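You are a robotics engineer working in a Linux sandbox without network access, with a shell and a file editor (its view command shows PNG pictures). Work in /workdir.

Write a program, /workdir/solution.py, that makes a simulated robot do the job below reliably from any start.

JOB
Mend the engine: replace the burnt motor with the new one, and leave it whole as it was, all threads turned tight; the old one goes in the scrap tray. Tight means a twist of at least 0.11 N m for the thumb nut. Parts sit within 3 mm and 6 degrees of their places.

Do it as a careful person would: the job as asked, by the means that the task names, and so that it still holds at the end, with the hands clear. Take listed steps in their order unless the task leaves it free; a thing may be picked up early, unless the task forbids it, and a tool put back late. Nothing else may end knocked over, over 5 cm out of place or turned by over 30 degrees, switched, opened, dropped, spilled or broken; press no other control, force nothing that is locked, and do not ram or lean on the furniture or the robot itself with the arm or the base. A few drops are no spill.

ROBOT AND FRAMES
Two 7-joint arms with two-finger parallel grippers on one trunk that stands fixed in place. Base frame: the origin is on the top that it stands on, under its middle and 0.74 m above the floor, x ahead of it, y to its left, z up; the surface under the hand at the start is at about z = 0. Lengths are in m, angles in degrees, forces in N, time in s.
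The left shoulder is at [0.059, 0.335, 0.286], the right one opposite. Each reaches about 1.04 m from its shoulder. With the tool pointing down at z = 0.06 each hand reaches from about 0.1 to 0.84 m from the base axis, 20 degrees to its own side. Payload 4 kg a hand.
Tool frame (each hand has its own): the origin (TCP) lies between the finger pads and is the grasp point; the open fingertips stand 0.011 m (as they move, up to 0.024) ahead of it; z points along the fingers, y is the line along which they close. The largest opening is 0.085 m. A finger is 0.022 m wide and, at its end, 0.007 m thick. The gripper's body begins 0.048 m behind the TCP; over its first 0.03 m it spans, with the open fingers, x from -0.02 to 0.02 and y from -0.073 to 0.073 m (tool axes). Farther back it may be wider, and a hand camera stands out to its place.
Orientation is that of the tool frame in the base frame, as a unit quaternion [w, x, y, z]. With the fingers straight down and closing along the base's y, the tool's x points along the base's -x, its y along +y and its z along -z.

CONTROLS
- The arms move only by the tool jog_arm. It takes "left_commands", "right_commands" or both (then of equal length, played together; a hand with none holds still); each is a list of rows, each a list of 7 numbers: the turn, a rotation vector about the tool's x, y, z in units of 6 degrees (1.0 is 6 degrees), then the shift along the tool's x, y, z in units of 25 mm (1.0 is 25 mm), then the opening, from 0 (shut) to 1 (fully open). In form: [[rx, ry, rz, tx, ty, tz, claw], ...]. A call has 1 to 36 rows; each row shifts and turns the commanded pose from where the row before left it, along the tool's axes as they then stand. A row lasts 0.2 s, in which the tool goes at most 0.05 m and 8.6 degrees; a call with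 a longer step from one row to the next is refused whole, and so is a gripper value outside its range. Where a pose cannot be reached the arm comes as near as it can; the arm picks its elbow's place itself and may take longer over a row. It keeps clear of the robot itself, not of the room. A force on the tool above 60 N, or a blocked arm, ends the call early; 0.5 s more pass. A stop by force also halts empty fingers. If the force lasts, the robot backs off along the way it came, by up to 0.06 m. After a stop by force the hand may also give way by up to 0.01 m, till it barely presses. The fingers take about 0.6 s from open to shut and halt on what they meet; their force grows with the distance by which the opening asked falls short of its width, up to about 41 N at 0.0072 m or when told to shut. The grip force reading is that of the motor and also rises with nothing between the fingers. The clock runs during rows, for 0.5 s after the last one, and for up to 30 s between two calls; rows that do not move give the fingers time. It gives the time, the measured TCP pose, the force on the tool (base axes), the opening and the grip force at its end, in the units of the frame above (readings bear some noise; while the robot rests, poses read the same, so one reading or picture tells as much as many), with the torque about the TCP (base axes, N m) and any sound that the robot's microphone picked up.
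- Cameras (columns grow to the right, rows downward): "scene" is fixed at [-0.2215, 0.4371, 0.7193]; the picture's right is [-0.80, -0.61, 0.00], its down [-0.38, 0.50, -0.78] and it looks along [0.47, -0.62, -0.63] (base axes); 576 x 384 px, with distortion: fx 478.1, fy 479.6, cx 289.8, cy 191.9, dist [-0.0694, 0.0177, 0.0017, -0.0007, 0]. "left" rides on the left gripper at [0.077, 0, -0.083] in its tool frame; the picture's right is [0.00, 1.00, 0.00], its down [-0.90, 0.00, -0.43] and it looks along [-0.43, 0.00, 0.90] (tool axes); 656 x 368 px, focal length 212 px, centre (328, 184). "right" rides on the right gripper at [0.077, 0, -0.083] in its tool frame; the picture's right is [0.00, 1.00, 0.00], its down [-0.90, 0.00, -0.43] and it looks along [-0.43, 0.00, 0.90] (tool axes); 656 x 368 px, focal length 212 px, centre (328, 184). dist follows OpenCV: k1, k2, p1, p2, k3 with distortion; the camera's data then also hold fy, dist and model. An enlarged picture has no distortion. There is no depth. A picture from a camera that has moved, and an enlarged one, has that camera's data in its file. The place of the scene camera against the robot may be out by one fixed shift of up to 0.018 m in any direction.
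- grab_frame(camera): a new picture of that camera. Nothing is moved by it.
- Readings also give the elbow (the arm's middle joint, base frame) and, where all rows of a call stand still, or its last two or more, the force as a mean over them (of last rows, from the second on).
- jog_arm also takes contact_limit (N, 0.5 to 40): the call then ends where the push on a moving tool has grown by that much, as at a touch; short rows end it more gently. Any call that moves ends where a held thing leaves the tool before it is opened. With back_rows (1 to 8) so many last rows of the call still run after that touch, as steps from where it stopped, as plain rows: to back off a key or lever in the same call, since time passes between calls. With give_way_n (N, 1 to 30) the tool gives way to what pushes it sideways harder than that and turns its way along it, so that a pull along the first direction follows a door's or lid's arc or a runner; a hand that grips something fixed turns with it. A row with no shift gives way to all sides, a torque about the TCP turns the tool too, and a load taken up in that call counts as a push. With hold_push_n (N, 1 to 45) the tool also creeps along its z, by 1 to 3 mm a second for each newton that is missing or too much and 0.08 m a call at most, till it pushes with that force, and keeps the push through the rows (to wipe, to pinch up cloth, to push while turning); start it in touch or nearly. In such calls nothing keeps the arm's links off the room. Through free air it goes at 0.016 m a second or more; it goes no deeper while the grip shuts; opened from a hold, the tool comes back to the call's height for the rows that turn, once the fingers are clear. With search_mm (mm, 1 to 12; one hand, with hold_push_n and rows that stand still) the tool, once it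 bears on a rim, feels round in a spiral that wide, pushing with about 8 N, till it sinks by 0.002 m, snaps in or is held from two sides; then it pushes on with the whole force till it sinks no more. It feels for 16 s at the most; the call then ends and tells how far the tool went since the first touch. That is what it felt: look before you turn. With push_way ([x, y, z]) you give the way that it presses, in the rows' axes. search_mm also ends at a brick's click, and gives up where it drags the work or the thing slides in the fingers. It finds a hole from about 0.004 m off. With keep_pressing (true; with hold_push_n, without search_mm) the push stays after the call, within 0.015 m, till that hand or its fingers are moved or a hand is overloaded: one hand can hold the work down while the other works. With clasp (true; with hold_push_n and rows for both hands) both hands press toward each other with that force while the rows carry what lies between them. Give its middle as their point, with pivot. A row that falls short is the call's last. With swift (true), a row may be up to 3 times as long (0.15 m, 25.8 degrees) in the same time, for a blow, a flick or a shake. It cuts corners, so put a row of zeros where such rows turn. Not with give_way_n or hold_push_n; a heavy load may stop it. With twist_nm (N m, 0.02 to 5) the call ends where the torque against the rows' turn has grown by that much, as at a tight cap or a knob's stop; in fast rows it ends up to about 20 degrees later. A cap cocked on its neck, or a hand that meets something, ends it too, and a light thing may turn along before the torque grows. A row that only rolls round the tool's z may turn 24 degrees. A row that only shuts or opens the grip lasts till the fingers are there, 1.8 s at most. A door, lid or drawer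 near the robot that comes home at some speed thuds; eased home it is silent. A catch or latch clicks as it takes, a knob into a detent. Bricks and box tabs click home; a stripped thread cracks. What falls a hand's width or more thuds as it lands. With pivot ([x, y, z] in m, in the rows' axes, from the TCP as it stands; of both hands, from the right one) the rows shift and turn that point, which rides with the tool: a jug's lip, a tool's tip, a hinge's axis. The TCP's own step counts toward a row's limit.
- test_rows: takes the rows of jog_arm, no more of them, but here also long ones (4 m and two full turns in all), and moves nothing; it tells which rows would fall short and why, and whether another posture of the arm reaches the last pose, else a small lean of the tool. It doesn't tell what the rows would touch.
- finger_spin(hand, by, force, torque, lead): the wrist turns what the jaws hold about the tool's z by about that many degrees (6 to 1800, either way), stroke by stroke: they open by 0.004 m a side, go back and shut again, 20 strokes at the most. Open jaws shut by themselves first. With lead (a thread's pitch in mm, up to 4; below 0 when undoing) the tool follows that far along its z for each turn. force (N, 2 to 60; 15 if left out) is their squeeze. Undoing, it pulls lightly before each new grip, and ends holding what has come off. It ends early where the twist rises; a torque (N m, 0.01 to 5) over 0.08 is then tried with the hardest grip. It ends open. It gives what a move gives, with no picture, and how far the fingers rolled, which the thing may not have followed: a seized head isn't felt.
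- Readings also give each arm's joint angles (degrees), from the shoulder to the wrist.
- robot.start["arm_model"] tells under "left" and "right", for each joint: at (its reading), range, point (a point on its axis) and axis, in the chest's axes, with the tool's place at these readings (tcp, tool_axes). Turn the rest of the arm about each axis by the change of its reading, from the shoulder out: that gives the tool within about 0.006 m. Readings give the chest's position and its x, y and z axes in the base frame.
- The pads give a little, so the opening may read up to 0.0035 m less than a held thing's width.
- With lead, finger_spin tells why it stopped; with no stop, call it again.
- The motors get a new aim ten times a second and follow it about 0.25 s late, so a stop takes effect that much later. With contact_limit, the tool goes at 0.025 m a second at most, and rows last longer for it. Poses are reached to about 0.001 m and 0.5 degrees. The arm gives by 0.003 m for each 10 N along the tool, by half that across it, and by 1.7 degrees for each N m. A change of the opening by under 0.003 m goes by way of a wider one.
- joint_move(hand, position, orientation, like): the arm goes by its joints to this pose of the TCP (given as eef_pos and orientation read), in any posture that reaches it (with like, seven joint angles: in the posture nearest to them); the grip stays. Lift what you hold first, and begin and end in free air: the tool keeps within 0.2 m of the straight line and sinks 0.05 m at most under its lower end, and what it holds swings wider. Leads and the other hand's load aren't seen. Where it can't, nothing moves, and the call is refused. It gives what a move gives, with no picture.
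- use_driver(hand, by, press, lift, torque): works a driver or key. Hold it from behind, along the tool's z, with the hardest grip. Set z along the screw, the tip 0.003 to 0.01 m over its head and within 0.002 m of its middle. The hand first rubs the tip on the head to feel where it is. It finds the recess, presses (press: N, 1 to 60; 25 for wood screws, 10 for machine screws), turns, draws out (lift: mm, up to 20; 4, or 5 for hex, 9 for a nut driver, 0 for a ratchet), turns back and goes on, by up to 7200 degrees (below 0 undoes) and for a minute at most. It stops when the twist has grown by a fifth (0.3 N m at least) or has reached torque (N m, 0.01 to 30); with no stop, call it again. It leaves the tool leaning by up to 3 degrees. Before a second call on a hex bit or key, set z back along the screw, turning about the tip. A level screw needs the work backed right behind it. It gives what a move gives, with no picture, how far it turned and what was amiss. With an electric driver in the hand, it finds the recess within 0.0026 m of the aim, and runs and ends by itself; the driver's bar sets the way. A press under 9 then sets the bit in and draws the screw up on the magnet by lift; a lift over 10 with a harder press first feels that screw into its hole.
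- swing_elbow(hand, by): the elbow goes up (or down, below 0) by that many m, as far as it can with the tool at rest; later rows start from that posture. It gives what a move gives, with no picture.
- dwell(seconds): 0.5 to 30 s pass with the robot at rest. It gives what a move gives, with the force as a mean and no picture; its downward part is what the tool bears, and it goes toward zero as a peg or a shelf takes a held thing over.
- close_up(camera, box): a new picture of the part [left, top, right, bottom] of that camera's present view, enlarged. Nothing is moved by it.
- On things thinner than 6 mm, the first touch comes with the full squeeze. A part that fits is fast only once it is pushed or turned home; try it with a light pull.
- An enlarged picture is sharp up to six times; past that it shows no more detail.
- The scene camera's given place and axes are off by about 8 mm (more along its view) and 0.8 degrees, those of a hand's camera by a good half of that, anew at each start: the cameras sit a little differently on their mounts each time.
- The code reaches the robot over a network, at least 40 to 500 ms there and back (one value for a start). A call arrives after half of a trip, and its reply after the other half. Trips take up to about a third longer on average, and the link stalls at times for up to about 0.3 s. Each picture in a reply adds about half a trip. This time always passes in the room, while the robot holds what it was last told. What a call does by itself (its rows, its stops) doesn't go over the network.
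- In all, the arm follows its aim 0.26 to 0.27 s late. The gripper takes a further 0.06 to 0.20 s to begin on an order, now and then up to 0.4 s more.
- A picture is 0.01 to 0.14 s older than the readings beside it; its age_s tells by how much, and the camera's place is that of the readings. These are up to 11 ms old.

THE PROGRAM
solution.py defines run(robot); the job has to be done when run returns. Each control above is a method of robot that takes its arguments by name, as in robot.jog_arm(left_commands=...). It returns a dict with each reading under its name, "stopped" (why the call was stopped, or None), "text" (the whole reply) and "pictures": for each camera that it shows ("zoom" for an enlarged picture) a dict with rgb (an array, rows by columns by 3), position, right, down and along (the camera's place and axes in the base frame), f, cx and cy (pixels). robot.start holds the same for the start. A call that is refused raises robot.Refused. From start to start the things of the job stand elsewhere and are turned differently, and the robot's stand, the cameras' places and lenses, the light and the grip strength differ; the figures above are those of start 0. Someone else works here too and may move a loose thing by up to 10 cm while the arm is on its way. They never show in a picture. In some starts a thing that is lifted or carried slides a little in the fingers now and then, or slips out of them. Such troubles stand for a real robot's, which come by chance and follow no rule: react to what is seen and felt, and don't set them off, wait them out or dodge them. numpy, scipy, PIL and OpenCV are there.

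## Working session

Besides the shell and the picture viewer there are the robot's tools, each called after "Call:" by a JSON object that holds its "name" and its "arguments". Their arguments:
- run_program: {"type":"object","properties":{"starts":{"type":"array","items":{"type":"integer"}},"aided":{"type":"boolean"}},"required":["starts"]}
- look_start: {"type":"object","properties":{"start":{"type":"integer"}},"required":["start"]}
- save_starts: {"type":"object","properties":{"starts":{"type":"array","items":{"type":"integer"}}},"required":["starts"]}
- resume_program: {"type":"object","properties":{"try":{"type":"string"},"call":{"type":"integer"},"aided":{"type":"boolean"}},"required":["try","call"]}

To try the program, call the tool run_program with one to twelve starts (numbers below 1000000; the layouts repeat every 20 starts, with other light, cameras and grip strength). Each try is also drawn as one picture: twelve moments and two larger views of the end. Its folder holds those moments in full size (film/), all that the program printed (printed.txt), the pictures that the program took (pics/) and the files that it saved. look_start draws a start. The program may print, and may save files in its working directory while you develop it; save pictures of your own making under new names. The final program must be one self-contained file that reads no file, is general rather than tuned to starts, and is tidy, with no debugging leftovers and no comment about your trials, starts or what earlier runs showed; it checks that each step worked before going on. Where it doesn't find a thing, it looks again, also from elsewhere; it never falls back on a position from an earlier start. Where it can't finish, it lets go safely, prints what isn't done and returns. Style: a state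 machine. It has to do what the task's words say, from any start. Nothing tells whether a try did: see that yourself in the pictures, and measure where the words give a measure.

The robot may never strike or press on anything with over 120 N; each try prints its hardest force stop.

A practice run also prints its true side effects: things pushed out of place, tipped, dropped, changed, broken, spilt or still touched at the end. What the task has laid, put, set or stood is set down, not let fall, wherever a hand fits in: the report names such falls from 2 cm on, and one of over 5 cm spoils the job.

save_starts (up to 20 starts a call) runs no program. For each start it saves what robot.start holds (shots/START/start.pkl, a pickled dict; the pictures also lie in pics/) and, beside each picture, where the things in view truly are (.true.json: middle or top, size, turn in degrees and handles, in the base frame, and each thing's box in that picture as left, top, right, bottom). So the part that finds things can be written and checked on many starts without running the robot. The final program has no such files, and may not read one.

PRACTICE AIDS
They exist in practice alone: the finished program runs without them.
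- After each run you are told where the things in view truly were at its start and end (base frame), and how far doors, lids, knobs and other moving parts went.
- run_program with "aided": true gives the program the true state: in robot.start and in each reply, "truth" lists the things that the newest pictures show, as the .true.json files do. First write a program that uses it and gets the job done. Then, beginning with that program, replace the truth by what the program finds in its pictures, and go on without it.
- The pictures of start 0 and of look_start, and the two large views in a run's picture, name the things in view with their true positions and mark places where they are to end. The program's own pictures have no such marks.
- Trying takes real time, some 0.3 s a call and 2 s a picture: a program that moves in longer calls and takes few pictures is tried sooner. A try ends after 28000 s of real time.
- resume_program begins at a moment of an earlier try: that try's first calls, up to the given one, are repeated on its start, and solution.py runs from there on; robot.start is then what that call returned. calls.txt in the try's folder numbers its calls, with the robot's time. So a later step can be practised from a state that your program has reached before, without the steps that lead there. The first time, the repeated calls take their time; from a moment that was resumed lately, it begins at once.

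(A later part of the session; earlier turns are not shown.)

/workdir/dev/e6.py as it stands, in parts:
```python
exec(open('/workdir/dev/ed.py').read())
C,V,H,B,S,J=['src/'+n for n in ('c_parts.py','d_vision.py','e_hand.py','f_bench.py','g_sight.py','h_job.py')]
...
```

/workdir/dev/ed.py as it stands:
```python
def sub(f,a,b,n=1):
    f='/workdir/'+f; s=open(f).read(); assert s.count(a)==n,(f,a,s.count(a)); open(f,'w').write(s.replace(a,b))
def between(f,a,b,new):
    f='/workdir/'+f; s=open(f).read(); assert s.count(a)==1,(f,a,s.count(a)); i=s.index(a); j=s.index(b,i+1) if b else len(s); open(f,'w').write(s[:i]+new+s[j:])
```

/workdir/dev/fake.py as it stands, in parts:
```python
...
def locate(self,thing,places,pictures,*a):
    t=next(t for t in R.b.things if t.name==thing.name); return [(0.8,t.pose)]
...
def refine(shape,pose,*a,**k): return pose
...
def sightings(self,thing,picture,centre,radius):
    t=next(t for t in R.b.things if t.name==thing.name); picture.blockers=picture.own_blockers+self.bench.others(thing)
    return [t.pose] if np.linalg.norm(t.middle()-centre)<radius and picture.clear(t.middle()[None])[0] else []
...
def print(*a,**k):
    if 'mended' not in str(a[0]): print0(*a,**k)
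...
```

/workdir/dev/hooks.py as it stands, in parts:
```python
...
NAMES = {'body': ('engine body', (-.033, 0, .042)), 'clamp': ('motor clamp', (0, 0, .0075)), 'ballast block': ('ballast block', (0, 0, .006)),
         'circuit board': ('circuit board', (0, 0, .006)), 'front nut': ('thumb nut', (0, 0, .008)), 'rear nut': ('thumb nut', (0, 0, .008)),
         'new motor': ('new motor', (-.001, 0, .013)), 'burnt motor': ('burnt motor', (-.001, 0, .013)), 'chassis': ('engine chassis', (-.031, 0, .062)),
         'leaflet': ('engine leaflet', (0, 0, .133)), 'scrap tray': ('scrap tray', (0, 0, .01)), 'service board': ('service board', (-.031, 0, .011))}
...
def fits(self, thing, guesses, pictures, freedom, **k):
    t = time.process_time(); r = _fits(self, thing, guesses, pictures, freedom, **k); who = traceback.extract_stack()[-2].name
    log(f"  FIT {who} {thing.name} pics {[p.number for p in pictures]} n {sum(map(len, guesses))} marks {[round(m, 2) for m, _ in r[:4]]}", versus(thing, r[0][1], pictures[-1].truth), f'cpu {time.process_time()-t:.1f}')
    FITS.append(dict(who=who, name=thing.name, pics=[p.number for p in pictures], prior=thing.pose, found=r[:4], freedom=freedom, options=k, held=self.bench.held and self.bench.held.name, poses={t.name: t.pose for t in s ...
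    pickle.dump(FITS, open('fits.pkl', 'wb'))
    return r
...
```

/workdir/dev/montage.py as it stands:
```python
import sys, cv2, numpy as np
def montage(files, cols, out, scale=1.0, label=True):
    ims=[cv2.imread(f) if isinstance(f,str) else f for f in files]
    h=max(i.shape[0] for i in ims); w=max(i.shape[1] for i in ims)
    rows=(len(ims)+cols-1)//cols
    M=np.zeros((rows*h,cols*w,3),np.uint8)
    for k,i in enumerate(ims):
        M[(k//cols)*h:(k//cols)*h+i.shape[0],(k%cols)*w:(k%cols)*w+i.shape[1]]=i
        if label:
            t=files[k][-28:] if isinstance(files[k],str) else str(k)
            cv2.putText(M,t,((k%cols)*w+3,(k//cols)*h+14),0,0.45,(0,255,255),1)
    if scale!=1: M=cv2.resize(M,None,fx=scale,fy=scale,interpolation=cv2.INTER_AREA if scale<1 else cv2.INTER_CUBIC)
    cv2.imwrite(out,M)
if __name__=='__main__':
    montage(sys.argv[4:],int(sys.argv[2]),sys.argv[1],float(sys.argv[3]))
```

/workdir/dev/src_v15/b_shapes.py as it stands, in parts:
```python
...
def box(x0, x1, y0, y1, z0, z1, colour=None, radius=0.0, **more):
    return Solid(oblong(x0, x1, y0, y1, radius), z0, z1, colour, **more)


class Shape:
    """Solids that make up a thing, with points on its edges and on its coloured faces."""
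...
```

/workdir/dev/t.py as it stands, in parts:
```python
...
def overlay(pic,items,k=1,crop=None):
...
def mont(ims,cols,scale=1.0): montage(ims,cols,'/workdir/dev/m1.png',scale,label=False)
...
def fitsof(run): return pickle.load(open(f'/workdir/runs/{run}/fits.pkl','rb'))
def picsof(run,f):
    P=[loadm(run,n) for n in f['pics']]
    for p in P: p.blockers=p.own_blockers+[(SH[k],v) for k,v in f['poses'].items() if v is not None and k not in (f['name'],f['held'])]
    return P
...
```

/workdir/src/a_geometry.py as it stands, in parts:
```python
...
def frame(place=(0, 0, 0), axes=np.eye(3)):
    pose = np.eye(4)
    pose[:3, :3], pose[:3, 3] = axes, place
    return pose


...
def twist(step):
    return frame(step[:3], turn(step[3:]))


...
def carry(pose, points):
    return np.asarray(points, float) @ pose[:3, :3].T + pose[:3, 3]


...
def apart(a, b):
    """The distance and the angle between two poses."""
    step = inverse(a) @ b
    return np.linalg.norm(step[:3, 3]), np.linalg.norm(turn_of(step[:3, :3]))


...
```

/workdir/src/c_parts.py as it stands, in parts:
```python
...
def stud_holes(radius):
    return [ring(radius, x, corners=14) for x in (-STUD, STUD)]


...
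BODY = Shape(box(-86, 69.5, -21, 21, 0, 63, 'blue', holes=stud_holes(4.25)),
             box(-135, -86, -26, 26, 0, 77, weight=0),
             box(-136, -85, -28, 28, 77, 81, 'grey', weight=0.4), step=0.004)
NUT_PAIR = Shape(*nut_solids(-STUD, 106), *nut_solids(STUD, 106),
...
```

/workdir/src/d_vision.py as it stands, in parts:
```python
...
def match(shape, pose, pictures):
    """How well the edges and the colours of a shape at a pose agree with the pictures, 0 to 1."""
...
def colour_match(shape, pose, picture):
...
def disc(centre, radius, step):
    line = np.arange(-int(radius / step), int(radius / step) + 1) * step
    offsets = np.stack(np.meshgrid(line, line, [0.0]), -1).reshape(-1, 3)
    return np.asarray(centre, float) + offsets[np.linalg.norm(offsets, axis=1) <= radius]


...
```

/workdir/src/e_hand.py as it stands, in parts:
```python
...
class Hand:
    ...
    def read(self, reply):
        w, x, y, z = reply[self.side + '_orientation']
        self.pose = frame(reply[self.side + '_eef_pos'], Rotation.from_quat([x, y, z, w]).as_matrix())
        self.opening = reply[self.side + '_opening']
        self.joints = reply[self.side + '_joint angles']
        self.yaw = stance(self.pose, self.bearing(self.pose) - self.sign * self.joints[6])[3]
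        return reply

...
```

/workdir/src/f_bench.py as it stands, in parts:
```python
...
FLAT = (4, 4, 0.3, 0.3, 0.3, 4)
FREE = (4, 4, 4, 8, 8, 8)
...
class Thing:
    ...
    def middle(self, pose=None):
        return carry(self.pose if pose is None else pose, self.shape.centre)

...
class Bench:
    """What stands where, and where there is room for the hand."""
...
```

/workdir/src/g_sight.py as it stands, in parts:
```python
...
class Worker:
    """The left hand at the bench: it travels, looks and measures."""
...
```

View /workdir/dev/m1.png

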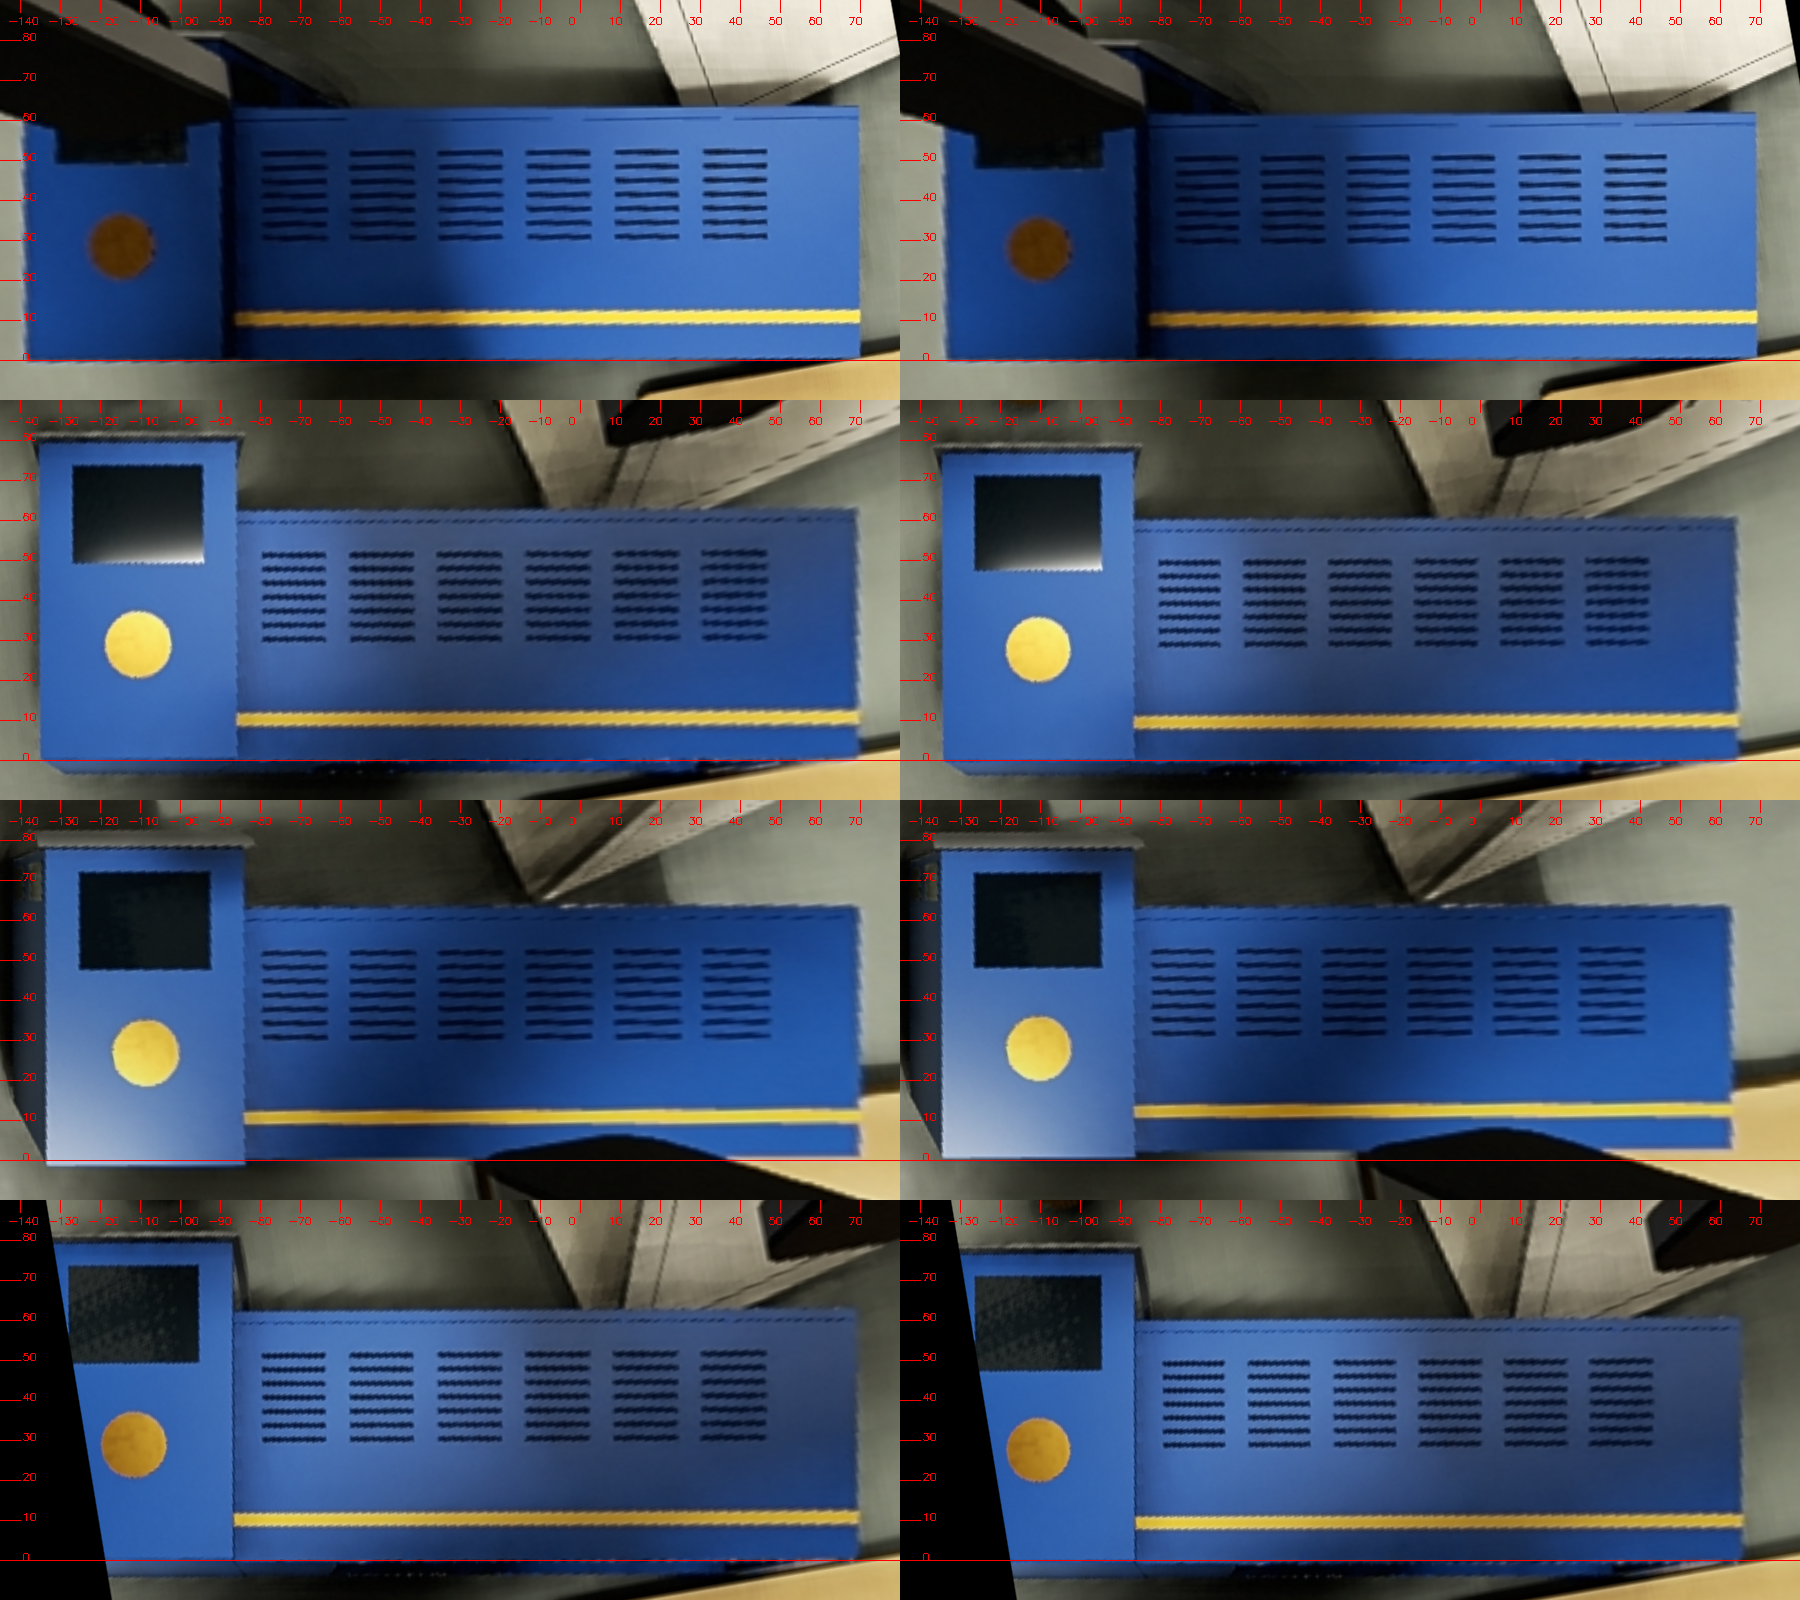

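```bash
cd /workdir && cat dev/refit.py && cp -r src dev/src_v18 && python3 - <<'E'
exec(open('dev/ed.py').read())
sub('src/c_parts.py',"""             box(-135, -86, -26, 26, 0, 77, weight=0),
             box(-136, -85, -28, 28, 77, 81, 'grey', weight=0.4), step=0.004)""","""             box(-85, 69, -21.3, 21.3, 9, 12, 'brass', weight=0.5),
             box(-134.5, -86.5, -26, 26, 0, 77, 'blue', weight=0.6),
             box(-126.5, -94.5, -26.3, 26.3, 47.5, 71.5, 'dark', weight=0.6),
             box(-136, -85, -28, 28, 77, 81, 'grey', weight=0.4), step=0.004)""")
E
cat > dev/bodycmp.py <<'E'
import sys; sys.path.insert(0,'dev')
from t import *
OLD=Shape(box(-86, 69.5, -21, 21, 0, 63, 'blue', holes=stud_holes(4.25)),box(-135, -86, -26, 26, 0, 77, weight=0),box(-136, -85, -28, 28, 77, 81, 'grey', weight=0.4), step=0.004)
import os
rows=[]
for run in sorted(os.listdir('runs')):
    if run[:3] not in sys.argv[1:] or not os.path.exists(f'runs/{run}/fits.pkl'): continue
    for f in fitsof(run):
        if f['name']!='body' or f['found'][0][1] is None or f['found'][0][0]<0.3: continue
        if f['who']=='check_hold' and f['freedom'][0]<1: continue
        try: P=picsof(run,f)
        except Exception as e: continue
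        p0=f['found'][0][1]; t=[t for t in P[-1].truth if t['name']=='engine body']
        if not t: continue
        out=[]
        for S in (OLD,BODY):
            p=refine(S,p0,P,f['freedom'],0.002,f['options'].get('pivot')); out.append((match(S,p,P),(carry(p,(-.033,0,.042))-t[0]['centre'])*1000,p))
        print(run,f['who'],f['pics'],'tilt',t[0]['tilt'],'%.2f %.2f'%(out[0][0],out[1][0]),out[0][1].round(1),out[1][1].round(1),'d %.2f mm %.2f deg'%(apart(out[0][2],out[1][2])[0]*1000,apart(out[0][2],out[1][2])[1]))
E
python3 dev/bodycmp.py 014 016 017 | cut -c1-150
```

```text
# re-runs all saved sightings/inspections with the present code
exec(open('/workdir/dev/t.py').read())
exec(''.join(open(f).read() for f in sorted(glob.glob('/workdir/src/[e-g]_*.py'))))
h=open('/workdir/dev/hooks.py').read(); exec(h[h.index('NAMES ='):h.index('class Proxy')])
for run in sum((sorted(glob.glob('/workdir/runs/'+a)) for a in sys.argv[2:]),[]):
  run=run.split('/')[-1]; out=[]; done=set()
  for f in fitsof(run):
    if f['who'] not in ('sightings','inspect','locate') or sys.argv[1] not in f['name']+'*' or (f['name'],f['pics'][-1]) in done: continue
    done.add((f['name'],f['pics'][-1]))
    W=Worker.__new__(Worker); W.bench=b=Bench(None)
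    for t in b.things: t.pose=f['poses'][t.name]
    th=next(t for t in b.things if t.name==f['name']); th.last=np.eye(4); P=picsof(run,f); name,c=NAMES[th.name]
    if f['found'][0][1] is None: continue
    T=[t for t in P[-1].truth if t['name']==name]
    if not T: continue
    old=f['found'][0][1]; tr=min(T,key=lambda t:np.linalg.norm(carry(old,c)-t['centre']))
    if len(P)==1: r=[(match(th.shape,p,P),p) for p in W.sightings(th,P[0],np.array(tr['centre'])*(1,1,0),0.12)]
    else: r=W.locate(th,disc(th.middle(old),0.015,0.003),P,FREE,0.002,0.008)
    e=lambda p:round(1000*np.linalg.norm(carry(p,c)-tr['centre']),1)
    lim=12 if len(P)==1 else 3
    if not r or e(r[0][1])>lim or e(old)>lim: out.append(f"{th.name[:5]}{f['pics']} old {f['found'][0][0]:.2f}/{e(old)} new "+' '.join(f'{m:.2f}/{e(p)}' for m,p in r[:2])+f" tt{tr['tilt']}")
  print(run,len(done),*out,sep='\n   ',flush=True)
014_start1 confirm [115] tilt 0 0.74 0.75 [-0.1 -0.5  0.2] [-0.1 -0.5  0.3] d 0.08 mm 0.03 deg
014_start1 check_hold [122] tilt 1 0.76 0.76 [-0.2 -0.7  0.4] [-0.2 -0.7  0.4] d 0.00 mm 0.00 deg
014_start1 confirm [128] tilt 0 0.91 0.90 [-0.1 -0.7  0.6] [-0.1 -0.7  0.6] d 0.01 mm 0.01 deg
014_start1 confirm [336] tilt 0 0.89 0.87 [-0.4 -0.9  0.8] [-0.4 -0.9  0.8] d 0.01 mm 0.01 deg
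014_start1 check_hold [341] tilt 0 0.73 0.73 [ 0.3 -1.3  0.3] [ 0.3 -1.3  0.3] d 0.00 mm 0.00 deg
014_start1 confirm [349, 351] tilt 0 0.68 0.67 [-0.6  0.1  0.7] [-0.7  0.1  0.6] d 0.44 mm 0.45 deg
014_start1 confirm [461, 463] tilt 0 0.58 0.66 [-0.7 -1.5  0.8] [-0.1 -1.4  1. ] d 1.23 mm 1.03 deg
014_start13 confirm [120] tilt 0 0.82 0.83 [-0.8 -1.1  0.5] [-0.8 -1.   0.5] d 0.01 mm 0.02 deg
014_start13 check_hold [128] tilt 0 0.80 0.81 [-0.5 -0.8 -0. ] [-0.5 -0.8 -0. ] d 0.01 mm 0.01 deg
014_start13 confirm [134] tilt 0 0.89 0.88 [-0.9 -0.6  0.5] [-0.9 -0.6  0.5] d 0.01 mm 0.01 deg
014_start17 sightings [703] tilt 0 0.72 0.76 [ 1.2 -1.2  0.1] [ 1.3 -1.2  0.1] d 0.30 mm 0.27 deg
014_start17 inspect [705, 707] tilt 0 0.70 0.73 [ 0.7 -1.1  0.1] [ 0.7 -1.2 -0.2] d 0.23 mm 0.06 deg
014_start17 confirm [710] tilt 0 0.77 0.78 [ 0.7 -0.3 -0.1] [ 0.7 -0.2 -0.1] d 0.01 mm 0.01 deg
014_start17 check_hold [717] tilt 1 0.79 0.80 [ 0.2 -0.1 -0.3] [ 0.2 -0.1 -0.3] d 0.00 mm 0.01 deg
014_start17 confirm [723] tilt 0 0.86 0.86 [ 0.7 -0.7  0.6] [ 0.6 -0.7  0.5] d 0.02 mm 0.02 deg
014_start17 confirm [1286] tilt 0 0.87 0.87 [ 0.6 -0.7  0.7] [ 0.6 -0.7  0.7] d 0.01 mm 0.02 deg
014_start17 check_hold [1294] tilt 1 0.80 0.81 [-0.2 -0.3  0.2] [-0.2 -0.2  0.1] d 0.05 mm 0.03 deg
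014_start17 confirm [1300, 1302] tilt 0 0.68 0.71 [ 0.4 -1.1 -0.4] [-0.  -1.1 -0.4] d 1.27 mm 1.18 deg
014_start17 confirm [1417, 1419] tilt 0 0.64 0.69 [ 0.8 -0.8  0.6] [ 0.8 -0.7  0.6] d 0.02 mm 0.05 deg
014_start4 confirm [114] tilt 0 0.74 0.76 [-0.2 -0.7 -0.1] [-0.2 -0.6 -0. ] d 0.02 mm 0.01 deg
014_start4 check_hold [122] tilt 4 0.77 0.76 [ 0.1 -0.2 -0.3] [ 0.2 -0.2 -0.3] d 0.02 mm 0.02 deg
014_start4 check_hold [125] tilt 0 0.79 0.79 [-0.2 -0.2  0.5] [-0.2 -0.2  0.6] d 0.02 mm 0.02 deg
014_start4 confirm [131] tilt 0 0.84 0.83 [ 0.3 -0.7  0.5] [ 0.4 -0.7  0.5] d 0.03 mm 0.03 deg
014_start4 confirm [334] tilt 0 0.86 0.85 [ 0.3 -0.7  0.5] [ 0.3 -0.7  0.5] d 0.02 mm 0.03 deg
014_start4 check_hold [340] tilt 0 0.80 0.80 [0.2 0.4 0. ] [0.2 0.4 0. ] d 0.02 mm 0.01 deg
014_start4 confirm [347, 349] tilt 0 0.77 0.78 [-0.2  0.   1. ] [-0.2  0.1  0.8] d 0.12 mm 0.07 deg
014_start4 confirm [457, 459] tilt 0 0.68 0.72 [-0.2 -0.7  0.6] [-0.2 -0.7  0.5] d 0.11 mm 0.14 deg
014_start6 confirm [128] tilt 0 0.79 0.80 [-0.6 -0.4  0.1] [-0.7 -0.4  0.1] d 0.08 mm 0.06 deg
014_start6 check_hold [136] tilt 0 0.75 0.75 [-0.9  0.3  1.7] [-0.9  0.3  1.7] d 0.02 mm 0.02 deg
014_start6 confirm [142] tilt 0 0.80 0.80 [-0.1 -0.8  0.5] [-0.  -0.8  0.5] d 0.05 mm 0.02 deg
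014_start6 confirm [344] tilt 0 0.87 0.86 [ 0.  -0.5  0.6] [ 0.  -0.5  0.6] d 0.02 mm 0.01 deg
014_start6 check_hold [349] tilt 1 0.70 0.70 [-0.3 -0.7 -0.3] [-0.3 -0.7 -0.3] d 0.02 mm 0.01 deg
014_start6 confirm [358, 360] tilt 0 0.57 0.68 [-0.1  1.1  0.6] [-0.4  0.2  0.7] d 1.37 mm 0.89 deg
014_start6 confirm [479, 481] tilt 0 0.66 0.63 [ 0.2 -0.2  0.8] [ 0.2 -0.3  0.7] d 0.25 mm 0.20 deg
014_start8 confirm [117] tilt 0 0.81 0.84 [ 0.2 -0.3  0.5] [ 0.2 -0.3  0.5] d 0.03 mm 0.04 deg
014_start8 check_hold [125] tilt 1 0.78 0.78 [0.4 0.4 1.1] [0.3 0.4 1. ] d 0.05 mm 0.03 deg
014_start8 sightings [130] tilt 0 0.83 0.78 [0.4 0.9 0.4] [0.4 0.9 0.4] d 0.16 mm 0.14 deg
014_start8 inspect [132, 134] tilt 0 0.80 0.78 [1.  0.6 0.8] [0.9 0.6 0.8] d 0.24 mm 0.36 deg
016_start13 locate [144] tilt 88 0.70 0.75 [-0.   0.4  2.7] [-0.3 -1.3  2.8] d 1.61 mm 0.11 deg
016_start13 locate [149, 153] tilt 88 0.64 0.37 [-0.6 -0.8  1.8] [-0.4 -0.6  1. ] d 0.63 mm 0.79 deg
016_start13 locate [176] tilt 88 0.68 0.28 [-21.    4.9   2.7] [-21.7   1.7   2.7] d 3.41 mm 0.26 deg
016_start13 locate [180, 184] tilt 88 0.68 0.32 [-20.8   3.7  -0.2] [-21.    2.7  -0.1] d 1.00 mm 0.71 deg
016_start13 confirm [191] tilt 88 0.74 0.34 [-21.1   2.8   0.8] [-21.1   2.8   0.7] d 0.03 mm 0.05 deg
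016_start13 confirm [203] tilt 89 0.68 0.40 [  0.1 -21.6   0.1] [ -0.5 -21.5   0. ] d 0.50 mm 0.36 deg
016_start13 locate [213] tilt 89 0.48 0.53 [ -0.6 -13.4   0.9] [ -0.5 -13.2   0.9] d 0.40 mm 0.52 deg
016_start13 locate [230] tilt 89 0.74 0.65 [20.2  4.9  0.5] [20.2  4.6  0.5] d 0.13 mm 0.17 deg
016_start13 locate [249] tilt 89 0.74 0.59 [22.3  5.9  0.8] [22.3  5.9  0.8] d 0.01 mm 0.01 deg
016_start13 locate [267] tilt 89 0.48 0.20 [ -3.    7.7 -74. ] [ -1.8   5.8 -74. ] d 2.19 mm 0.06 deg
016_start13 locate [316, 320] tilt 89 0.30 0.12 [-121.7 -432.9  -28. ] [-125.  -438.8  -32.6] d 6.71 mm 6.10 deg
016_start13 locate [338] tilt 89 0.48 0.51 [-3.5  3.1  1. ] [-3.1  2.7  1. ] d 0.64 mm 0.05 deg
017_start5 locate [149] tilt 22 0.54 0.21 [ 36.6  -3.  -70.9] [ 36.7  -3.2 -70.9] d 0.22 mm 0.07 deg
017_start5 locate [149] tilt 22 0.82 0.80 [-0.7 -0.7 -0.5] [-0.8 -0.8 -0.3] d 0.70 mm 0.60 deg
017_start5 locate [153, 157] tilt 22 0.38 0.19 [-10.6   2.8  -2.4] [-10.6   2.8  -1.5] d 0.25 mm 1.13 deg
017_start5 locate [153, 157] tilt 22 0.79 0.78 [-0.4 -0.5 -0.1] [-0.2 -0.5 -0.2] d 0.51 mm 0.43 deg
017_start5 confirm [174] tilt 22 0.77 0.77 [-0.2  0.4 -0.5] [-0.2  0.4 -0.5] d 0.04 mm 0.01 deg
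017_start5 check_hold [181] tilt 5 0.71 0.72 [-0.1 -0.2 -0.1] [-0.1 -0.2 -0.1] d 0.02 mm 0.01 deg
017_start5 check_hold [185] tilt 0 0.71 0.71 [-0.7 -0.2 -0.5] [-0.6 -0.2 -0.5] d 0.02 mm 0.05 deg
017_start5 confirm [190] tilt 0 0.86 0.85 [-0.3 -0.8  0.6] [-0.3 -0.7  0.6] d 0.01 mm 0.01 deg
```

```bash
cd /workdir && sed -i 's/th.last=np.eye(4); P=picsof/th.last=f["found"][0][1] if th.name=="body" and f["found"][0][1] is not None else np.eye(4); P=picsof/' dev/refit.py && time python3 dev/refit.py body '016*' '015*' '017*' '014*' 2>&1 | cut -c1-150
```

```text
016_start13
   29
   body[144] old 0.69/2.9 new 0.80/49.3 0.75/3.2 tt88
   body[176] old 0.68/21.8 new 0.69/3.4 0.48/10.8 tt88
   body[180, 184] old 0.67/21.1 new 0.75/0.9 0.75/0.9 tt88
   body[213] old 0.48/13.5 new 0.36/21.9 0.30/65.0 tt89
   body[217, 221] old 0.29/93.3 new 0.26/93.4 0.24/92.6 tt88
   body[230] old 0.68/22.0 new 0.60/22.0 0.38/10.7 tt89
   body[235, 240] old 0.20/127.1 new 0.18/120.3 0.15/121.6 tt90
   body[249] old 0.73/23.2 new 0.59/23.2 0.59/23.2 tt89
   body[253, 258] old 0.22/127.8 new 0.16/121.8 0.14/121.9 tt90
   body[267] old 0.50/74.5 new 0.32/90.5 0.28/79.7 tt89
   body[276] old 0.11/56.7 new  tt89
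   body[280] old 0.23/79.6 new  tt89
   body[284, 288] old 0.24/85.7 new 0.15/68.8 0.13/68.4 tt88
   body[292, 296] old 0.18/78.6 new 0.23/65.1 0.19/64.5 tt84
   body[300, 304] old 0.12/65.5 new 0.11/63.9 0.10/64.4 tt89
   body[308] old 0.18/481.6 new  tt89
   body[312] old 0.24/449.6 new  tt89
   body[316, 320] old 0.30/453.9 new 0.14/460.3 0.13/465.1 tt89
   body[324, 328] old 0.26/473.9 new 0.17/471.3 0.12/467.3 tt89
   body[342, 346] old 0.18/112.0 new 0.16/96.8 0.14/103.6 tt88
   body[356] old 0.13/65.9 new  tt89
   body[360] old 0.17/483.3 new  tt89
   body[364, 368] old 0.08/481.8 new 0.02/486.0 tt89
   body[372] old 0.13/484.2 new  tt89
   body[383] old 0.20/513.9 new  tt89
   body[388] old 0.20/487.8 new  tt89
   body[392, 396] old 0.14/501.8 new 0.17/500.8 0.11/503.4 tt89
015_start0
   0
015_start10
   0
015_start11
   0
015_start12
   0
015_start13
   2
   body[143] old 0.70/2.9 new 0.82/49.1 0.76/3.2 tt88
015_start16
   0
015_start18
   0
015_start2
   3
   body[148] old 0.71/53.8 new 0.81/3.4 0.81/3.4 tt88
   body[153, 158] old 0.35/54.4 new 0.30/45.5 0.28/51.7 tt88
   body[162, 166] old 0.47/34.4 new 0.42/20.1 0.35/44.3 tt88
015_start3
   4
   body[146] old 0.68/64.4 new 0.87/1.0 0.87/1.7 tt13
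   body[150, 154] old 0.40/40.9 new 0.72/2.0 0.72/2.0 tt13
   body[164] old 0.36/24.7 new 0.33/19.8 0.33/24.4 tt85
   body[168, 172] old 0.47/23.9 new 0.39/12.8 0.32/10.7 tt85
015_start5
   6
   body[148] old 0.54/79.8 new 0.78/1.0 0.78/1.0 tt22
   body[152, 156] old 0.28/63.4 new 0.43/48.7 0.32/48.6 tt42
   body[160, 164] old 0.25/70.0 new 0.13/68.2 0.13/73.9 tt85
   body[168, 172] old 0.07/90.7 new 0.14/149.9 0.13/148.3 tt85
   body[176] old 0.36/70.4 new 0.64/2.9 0.61/7.7 tt85
   body[180, 184] old 0.37/58.4 new 0.23/48.0 0.20/56.8 tt85
015_start7
   0
015_start9
   2
017_start5
   2
   body[149] old 0.54/79.9 new 0.80/1.2 0.79/1.2 tt22
   body[153, 157] old 0.39/11.4 new 0.78/0.6 0.77/0.7 tt22
014_start1
   0
014_start13
   0
014_start17
   2
014_start4
   0
014_start6
   0
014_start8
   2
real	4m28.355s
user	4m31.994s
sys	0m4.069s
```

```bash
cd /workdir && cat > dev/one.py <<'E'
exec(open('/workdir/dev/t.py').read())
exec(''.join(open(f).read() for f in sorted(glob.glob('/workdir/src/[e-g]_*.py'))))
h=open('/workdir/dev/hooks.py').read(); exec(h[h.index('NAMES ='):h.index('class Proxy')])
def redo(run,n):
    f=[f for f in fitsof(run) if f['pics'][-1]==n][0]
    W=Worker.__new__(Worker); W.bench=b=Bench(None)
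    for t in b.things: t.pose=f['poses'][t.name]
    th=next(t for t in b.things if t.name==f['name']); old=f['found'][0][1]; th.last=old; P=picsof(run,f); name,c=NAMES[th.name]
    tr=min([t for t in P[-1].truth if t['name']==name],key=lambda t:np.linalg.norm(carry(old,c)-t['centre']))
    if len(P)==1: r=[(match(th.shape,p,P),p) for p in W.sightings(th,P[0],np.array(tr['centre'])*(1,1,0),0.12)]
    else: r=W.locate(th,disc(th.middle(old),0.015,0.003),P,FREE,0.002,0.008)
    print(run,n,[f'{m:.2f}/{1000*np.linalg.norm(carry(p,c)-tr["centre"]):.1f}' for m,p in r[:6]])
    return W,th,P,r,tr
E
python3 - <<'E'
exec(open('/workdir/dev/one.py').read())
ims=[]
for n in (144,213,230,249):
    W,th,P,r,tr=redo('016_start13',n); ims.append(overlay(P[0],[(BODY,r[0][1])],1.4))
    if n>200:
        p=r[0][1]; c=np.array((-.033,0,.0315)); q=p@frame(c)@twist([0,0,0,180,0,0])@frame(-c); q=refine(BODY,q,P,FLAT,0.003); print('mirror',match(BODY,q,P),colour_match(BODY,q,P[0]),(carry(q,(-.033,0,.042))-tr['centre'])*1000); ims.append(overlay(P[0],[(BODY,q)],1.4))
mont(ims,2)
E
```

```text
016_start13 144 ['0.80/49.3', '0.75/3.2', '0.74/3.2', '0.49/19.8', '0.39/38.7', '0.39/31.9']
016_start13 213 ['0.36/21.9', '0.30/65.0', '0.23/64.9', '0.20/53.2']
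mirror 0.25754929950637595 0.4838135838508606 [ 4.6109 -1.0795  0.836 ]
016_start13 230 ['0.60/22.0', '0.38/10.7', '0.37/22.7', '0.33/67.1', '0.33/38.6']
mirror 0.7530036449401157 0.9100072979927063 [-0.2808 -0.6123  0.9024]
016_start13 249 ['0.59/23.2', '0.59/23.2', '0.58/23.4', '0.17/60.5', '0.16/63.5']
mirror 0.8961247653945568 0.945301353931427 [1.8935 0.8583 0.8646]
```

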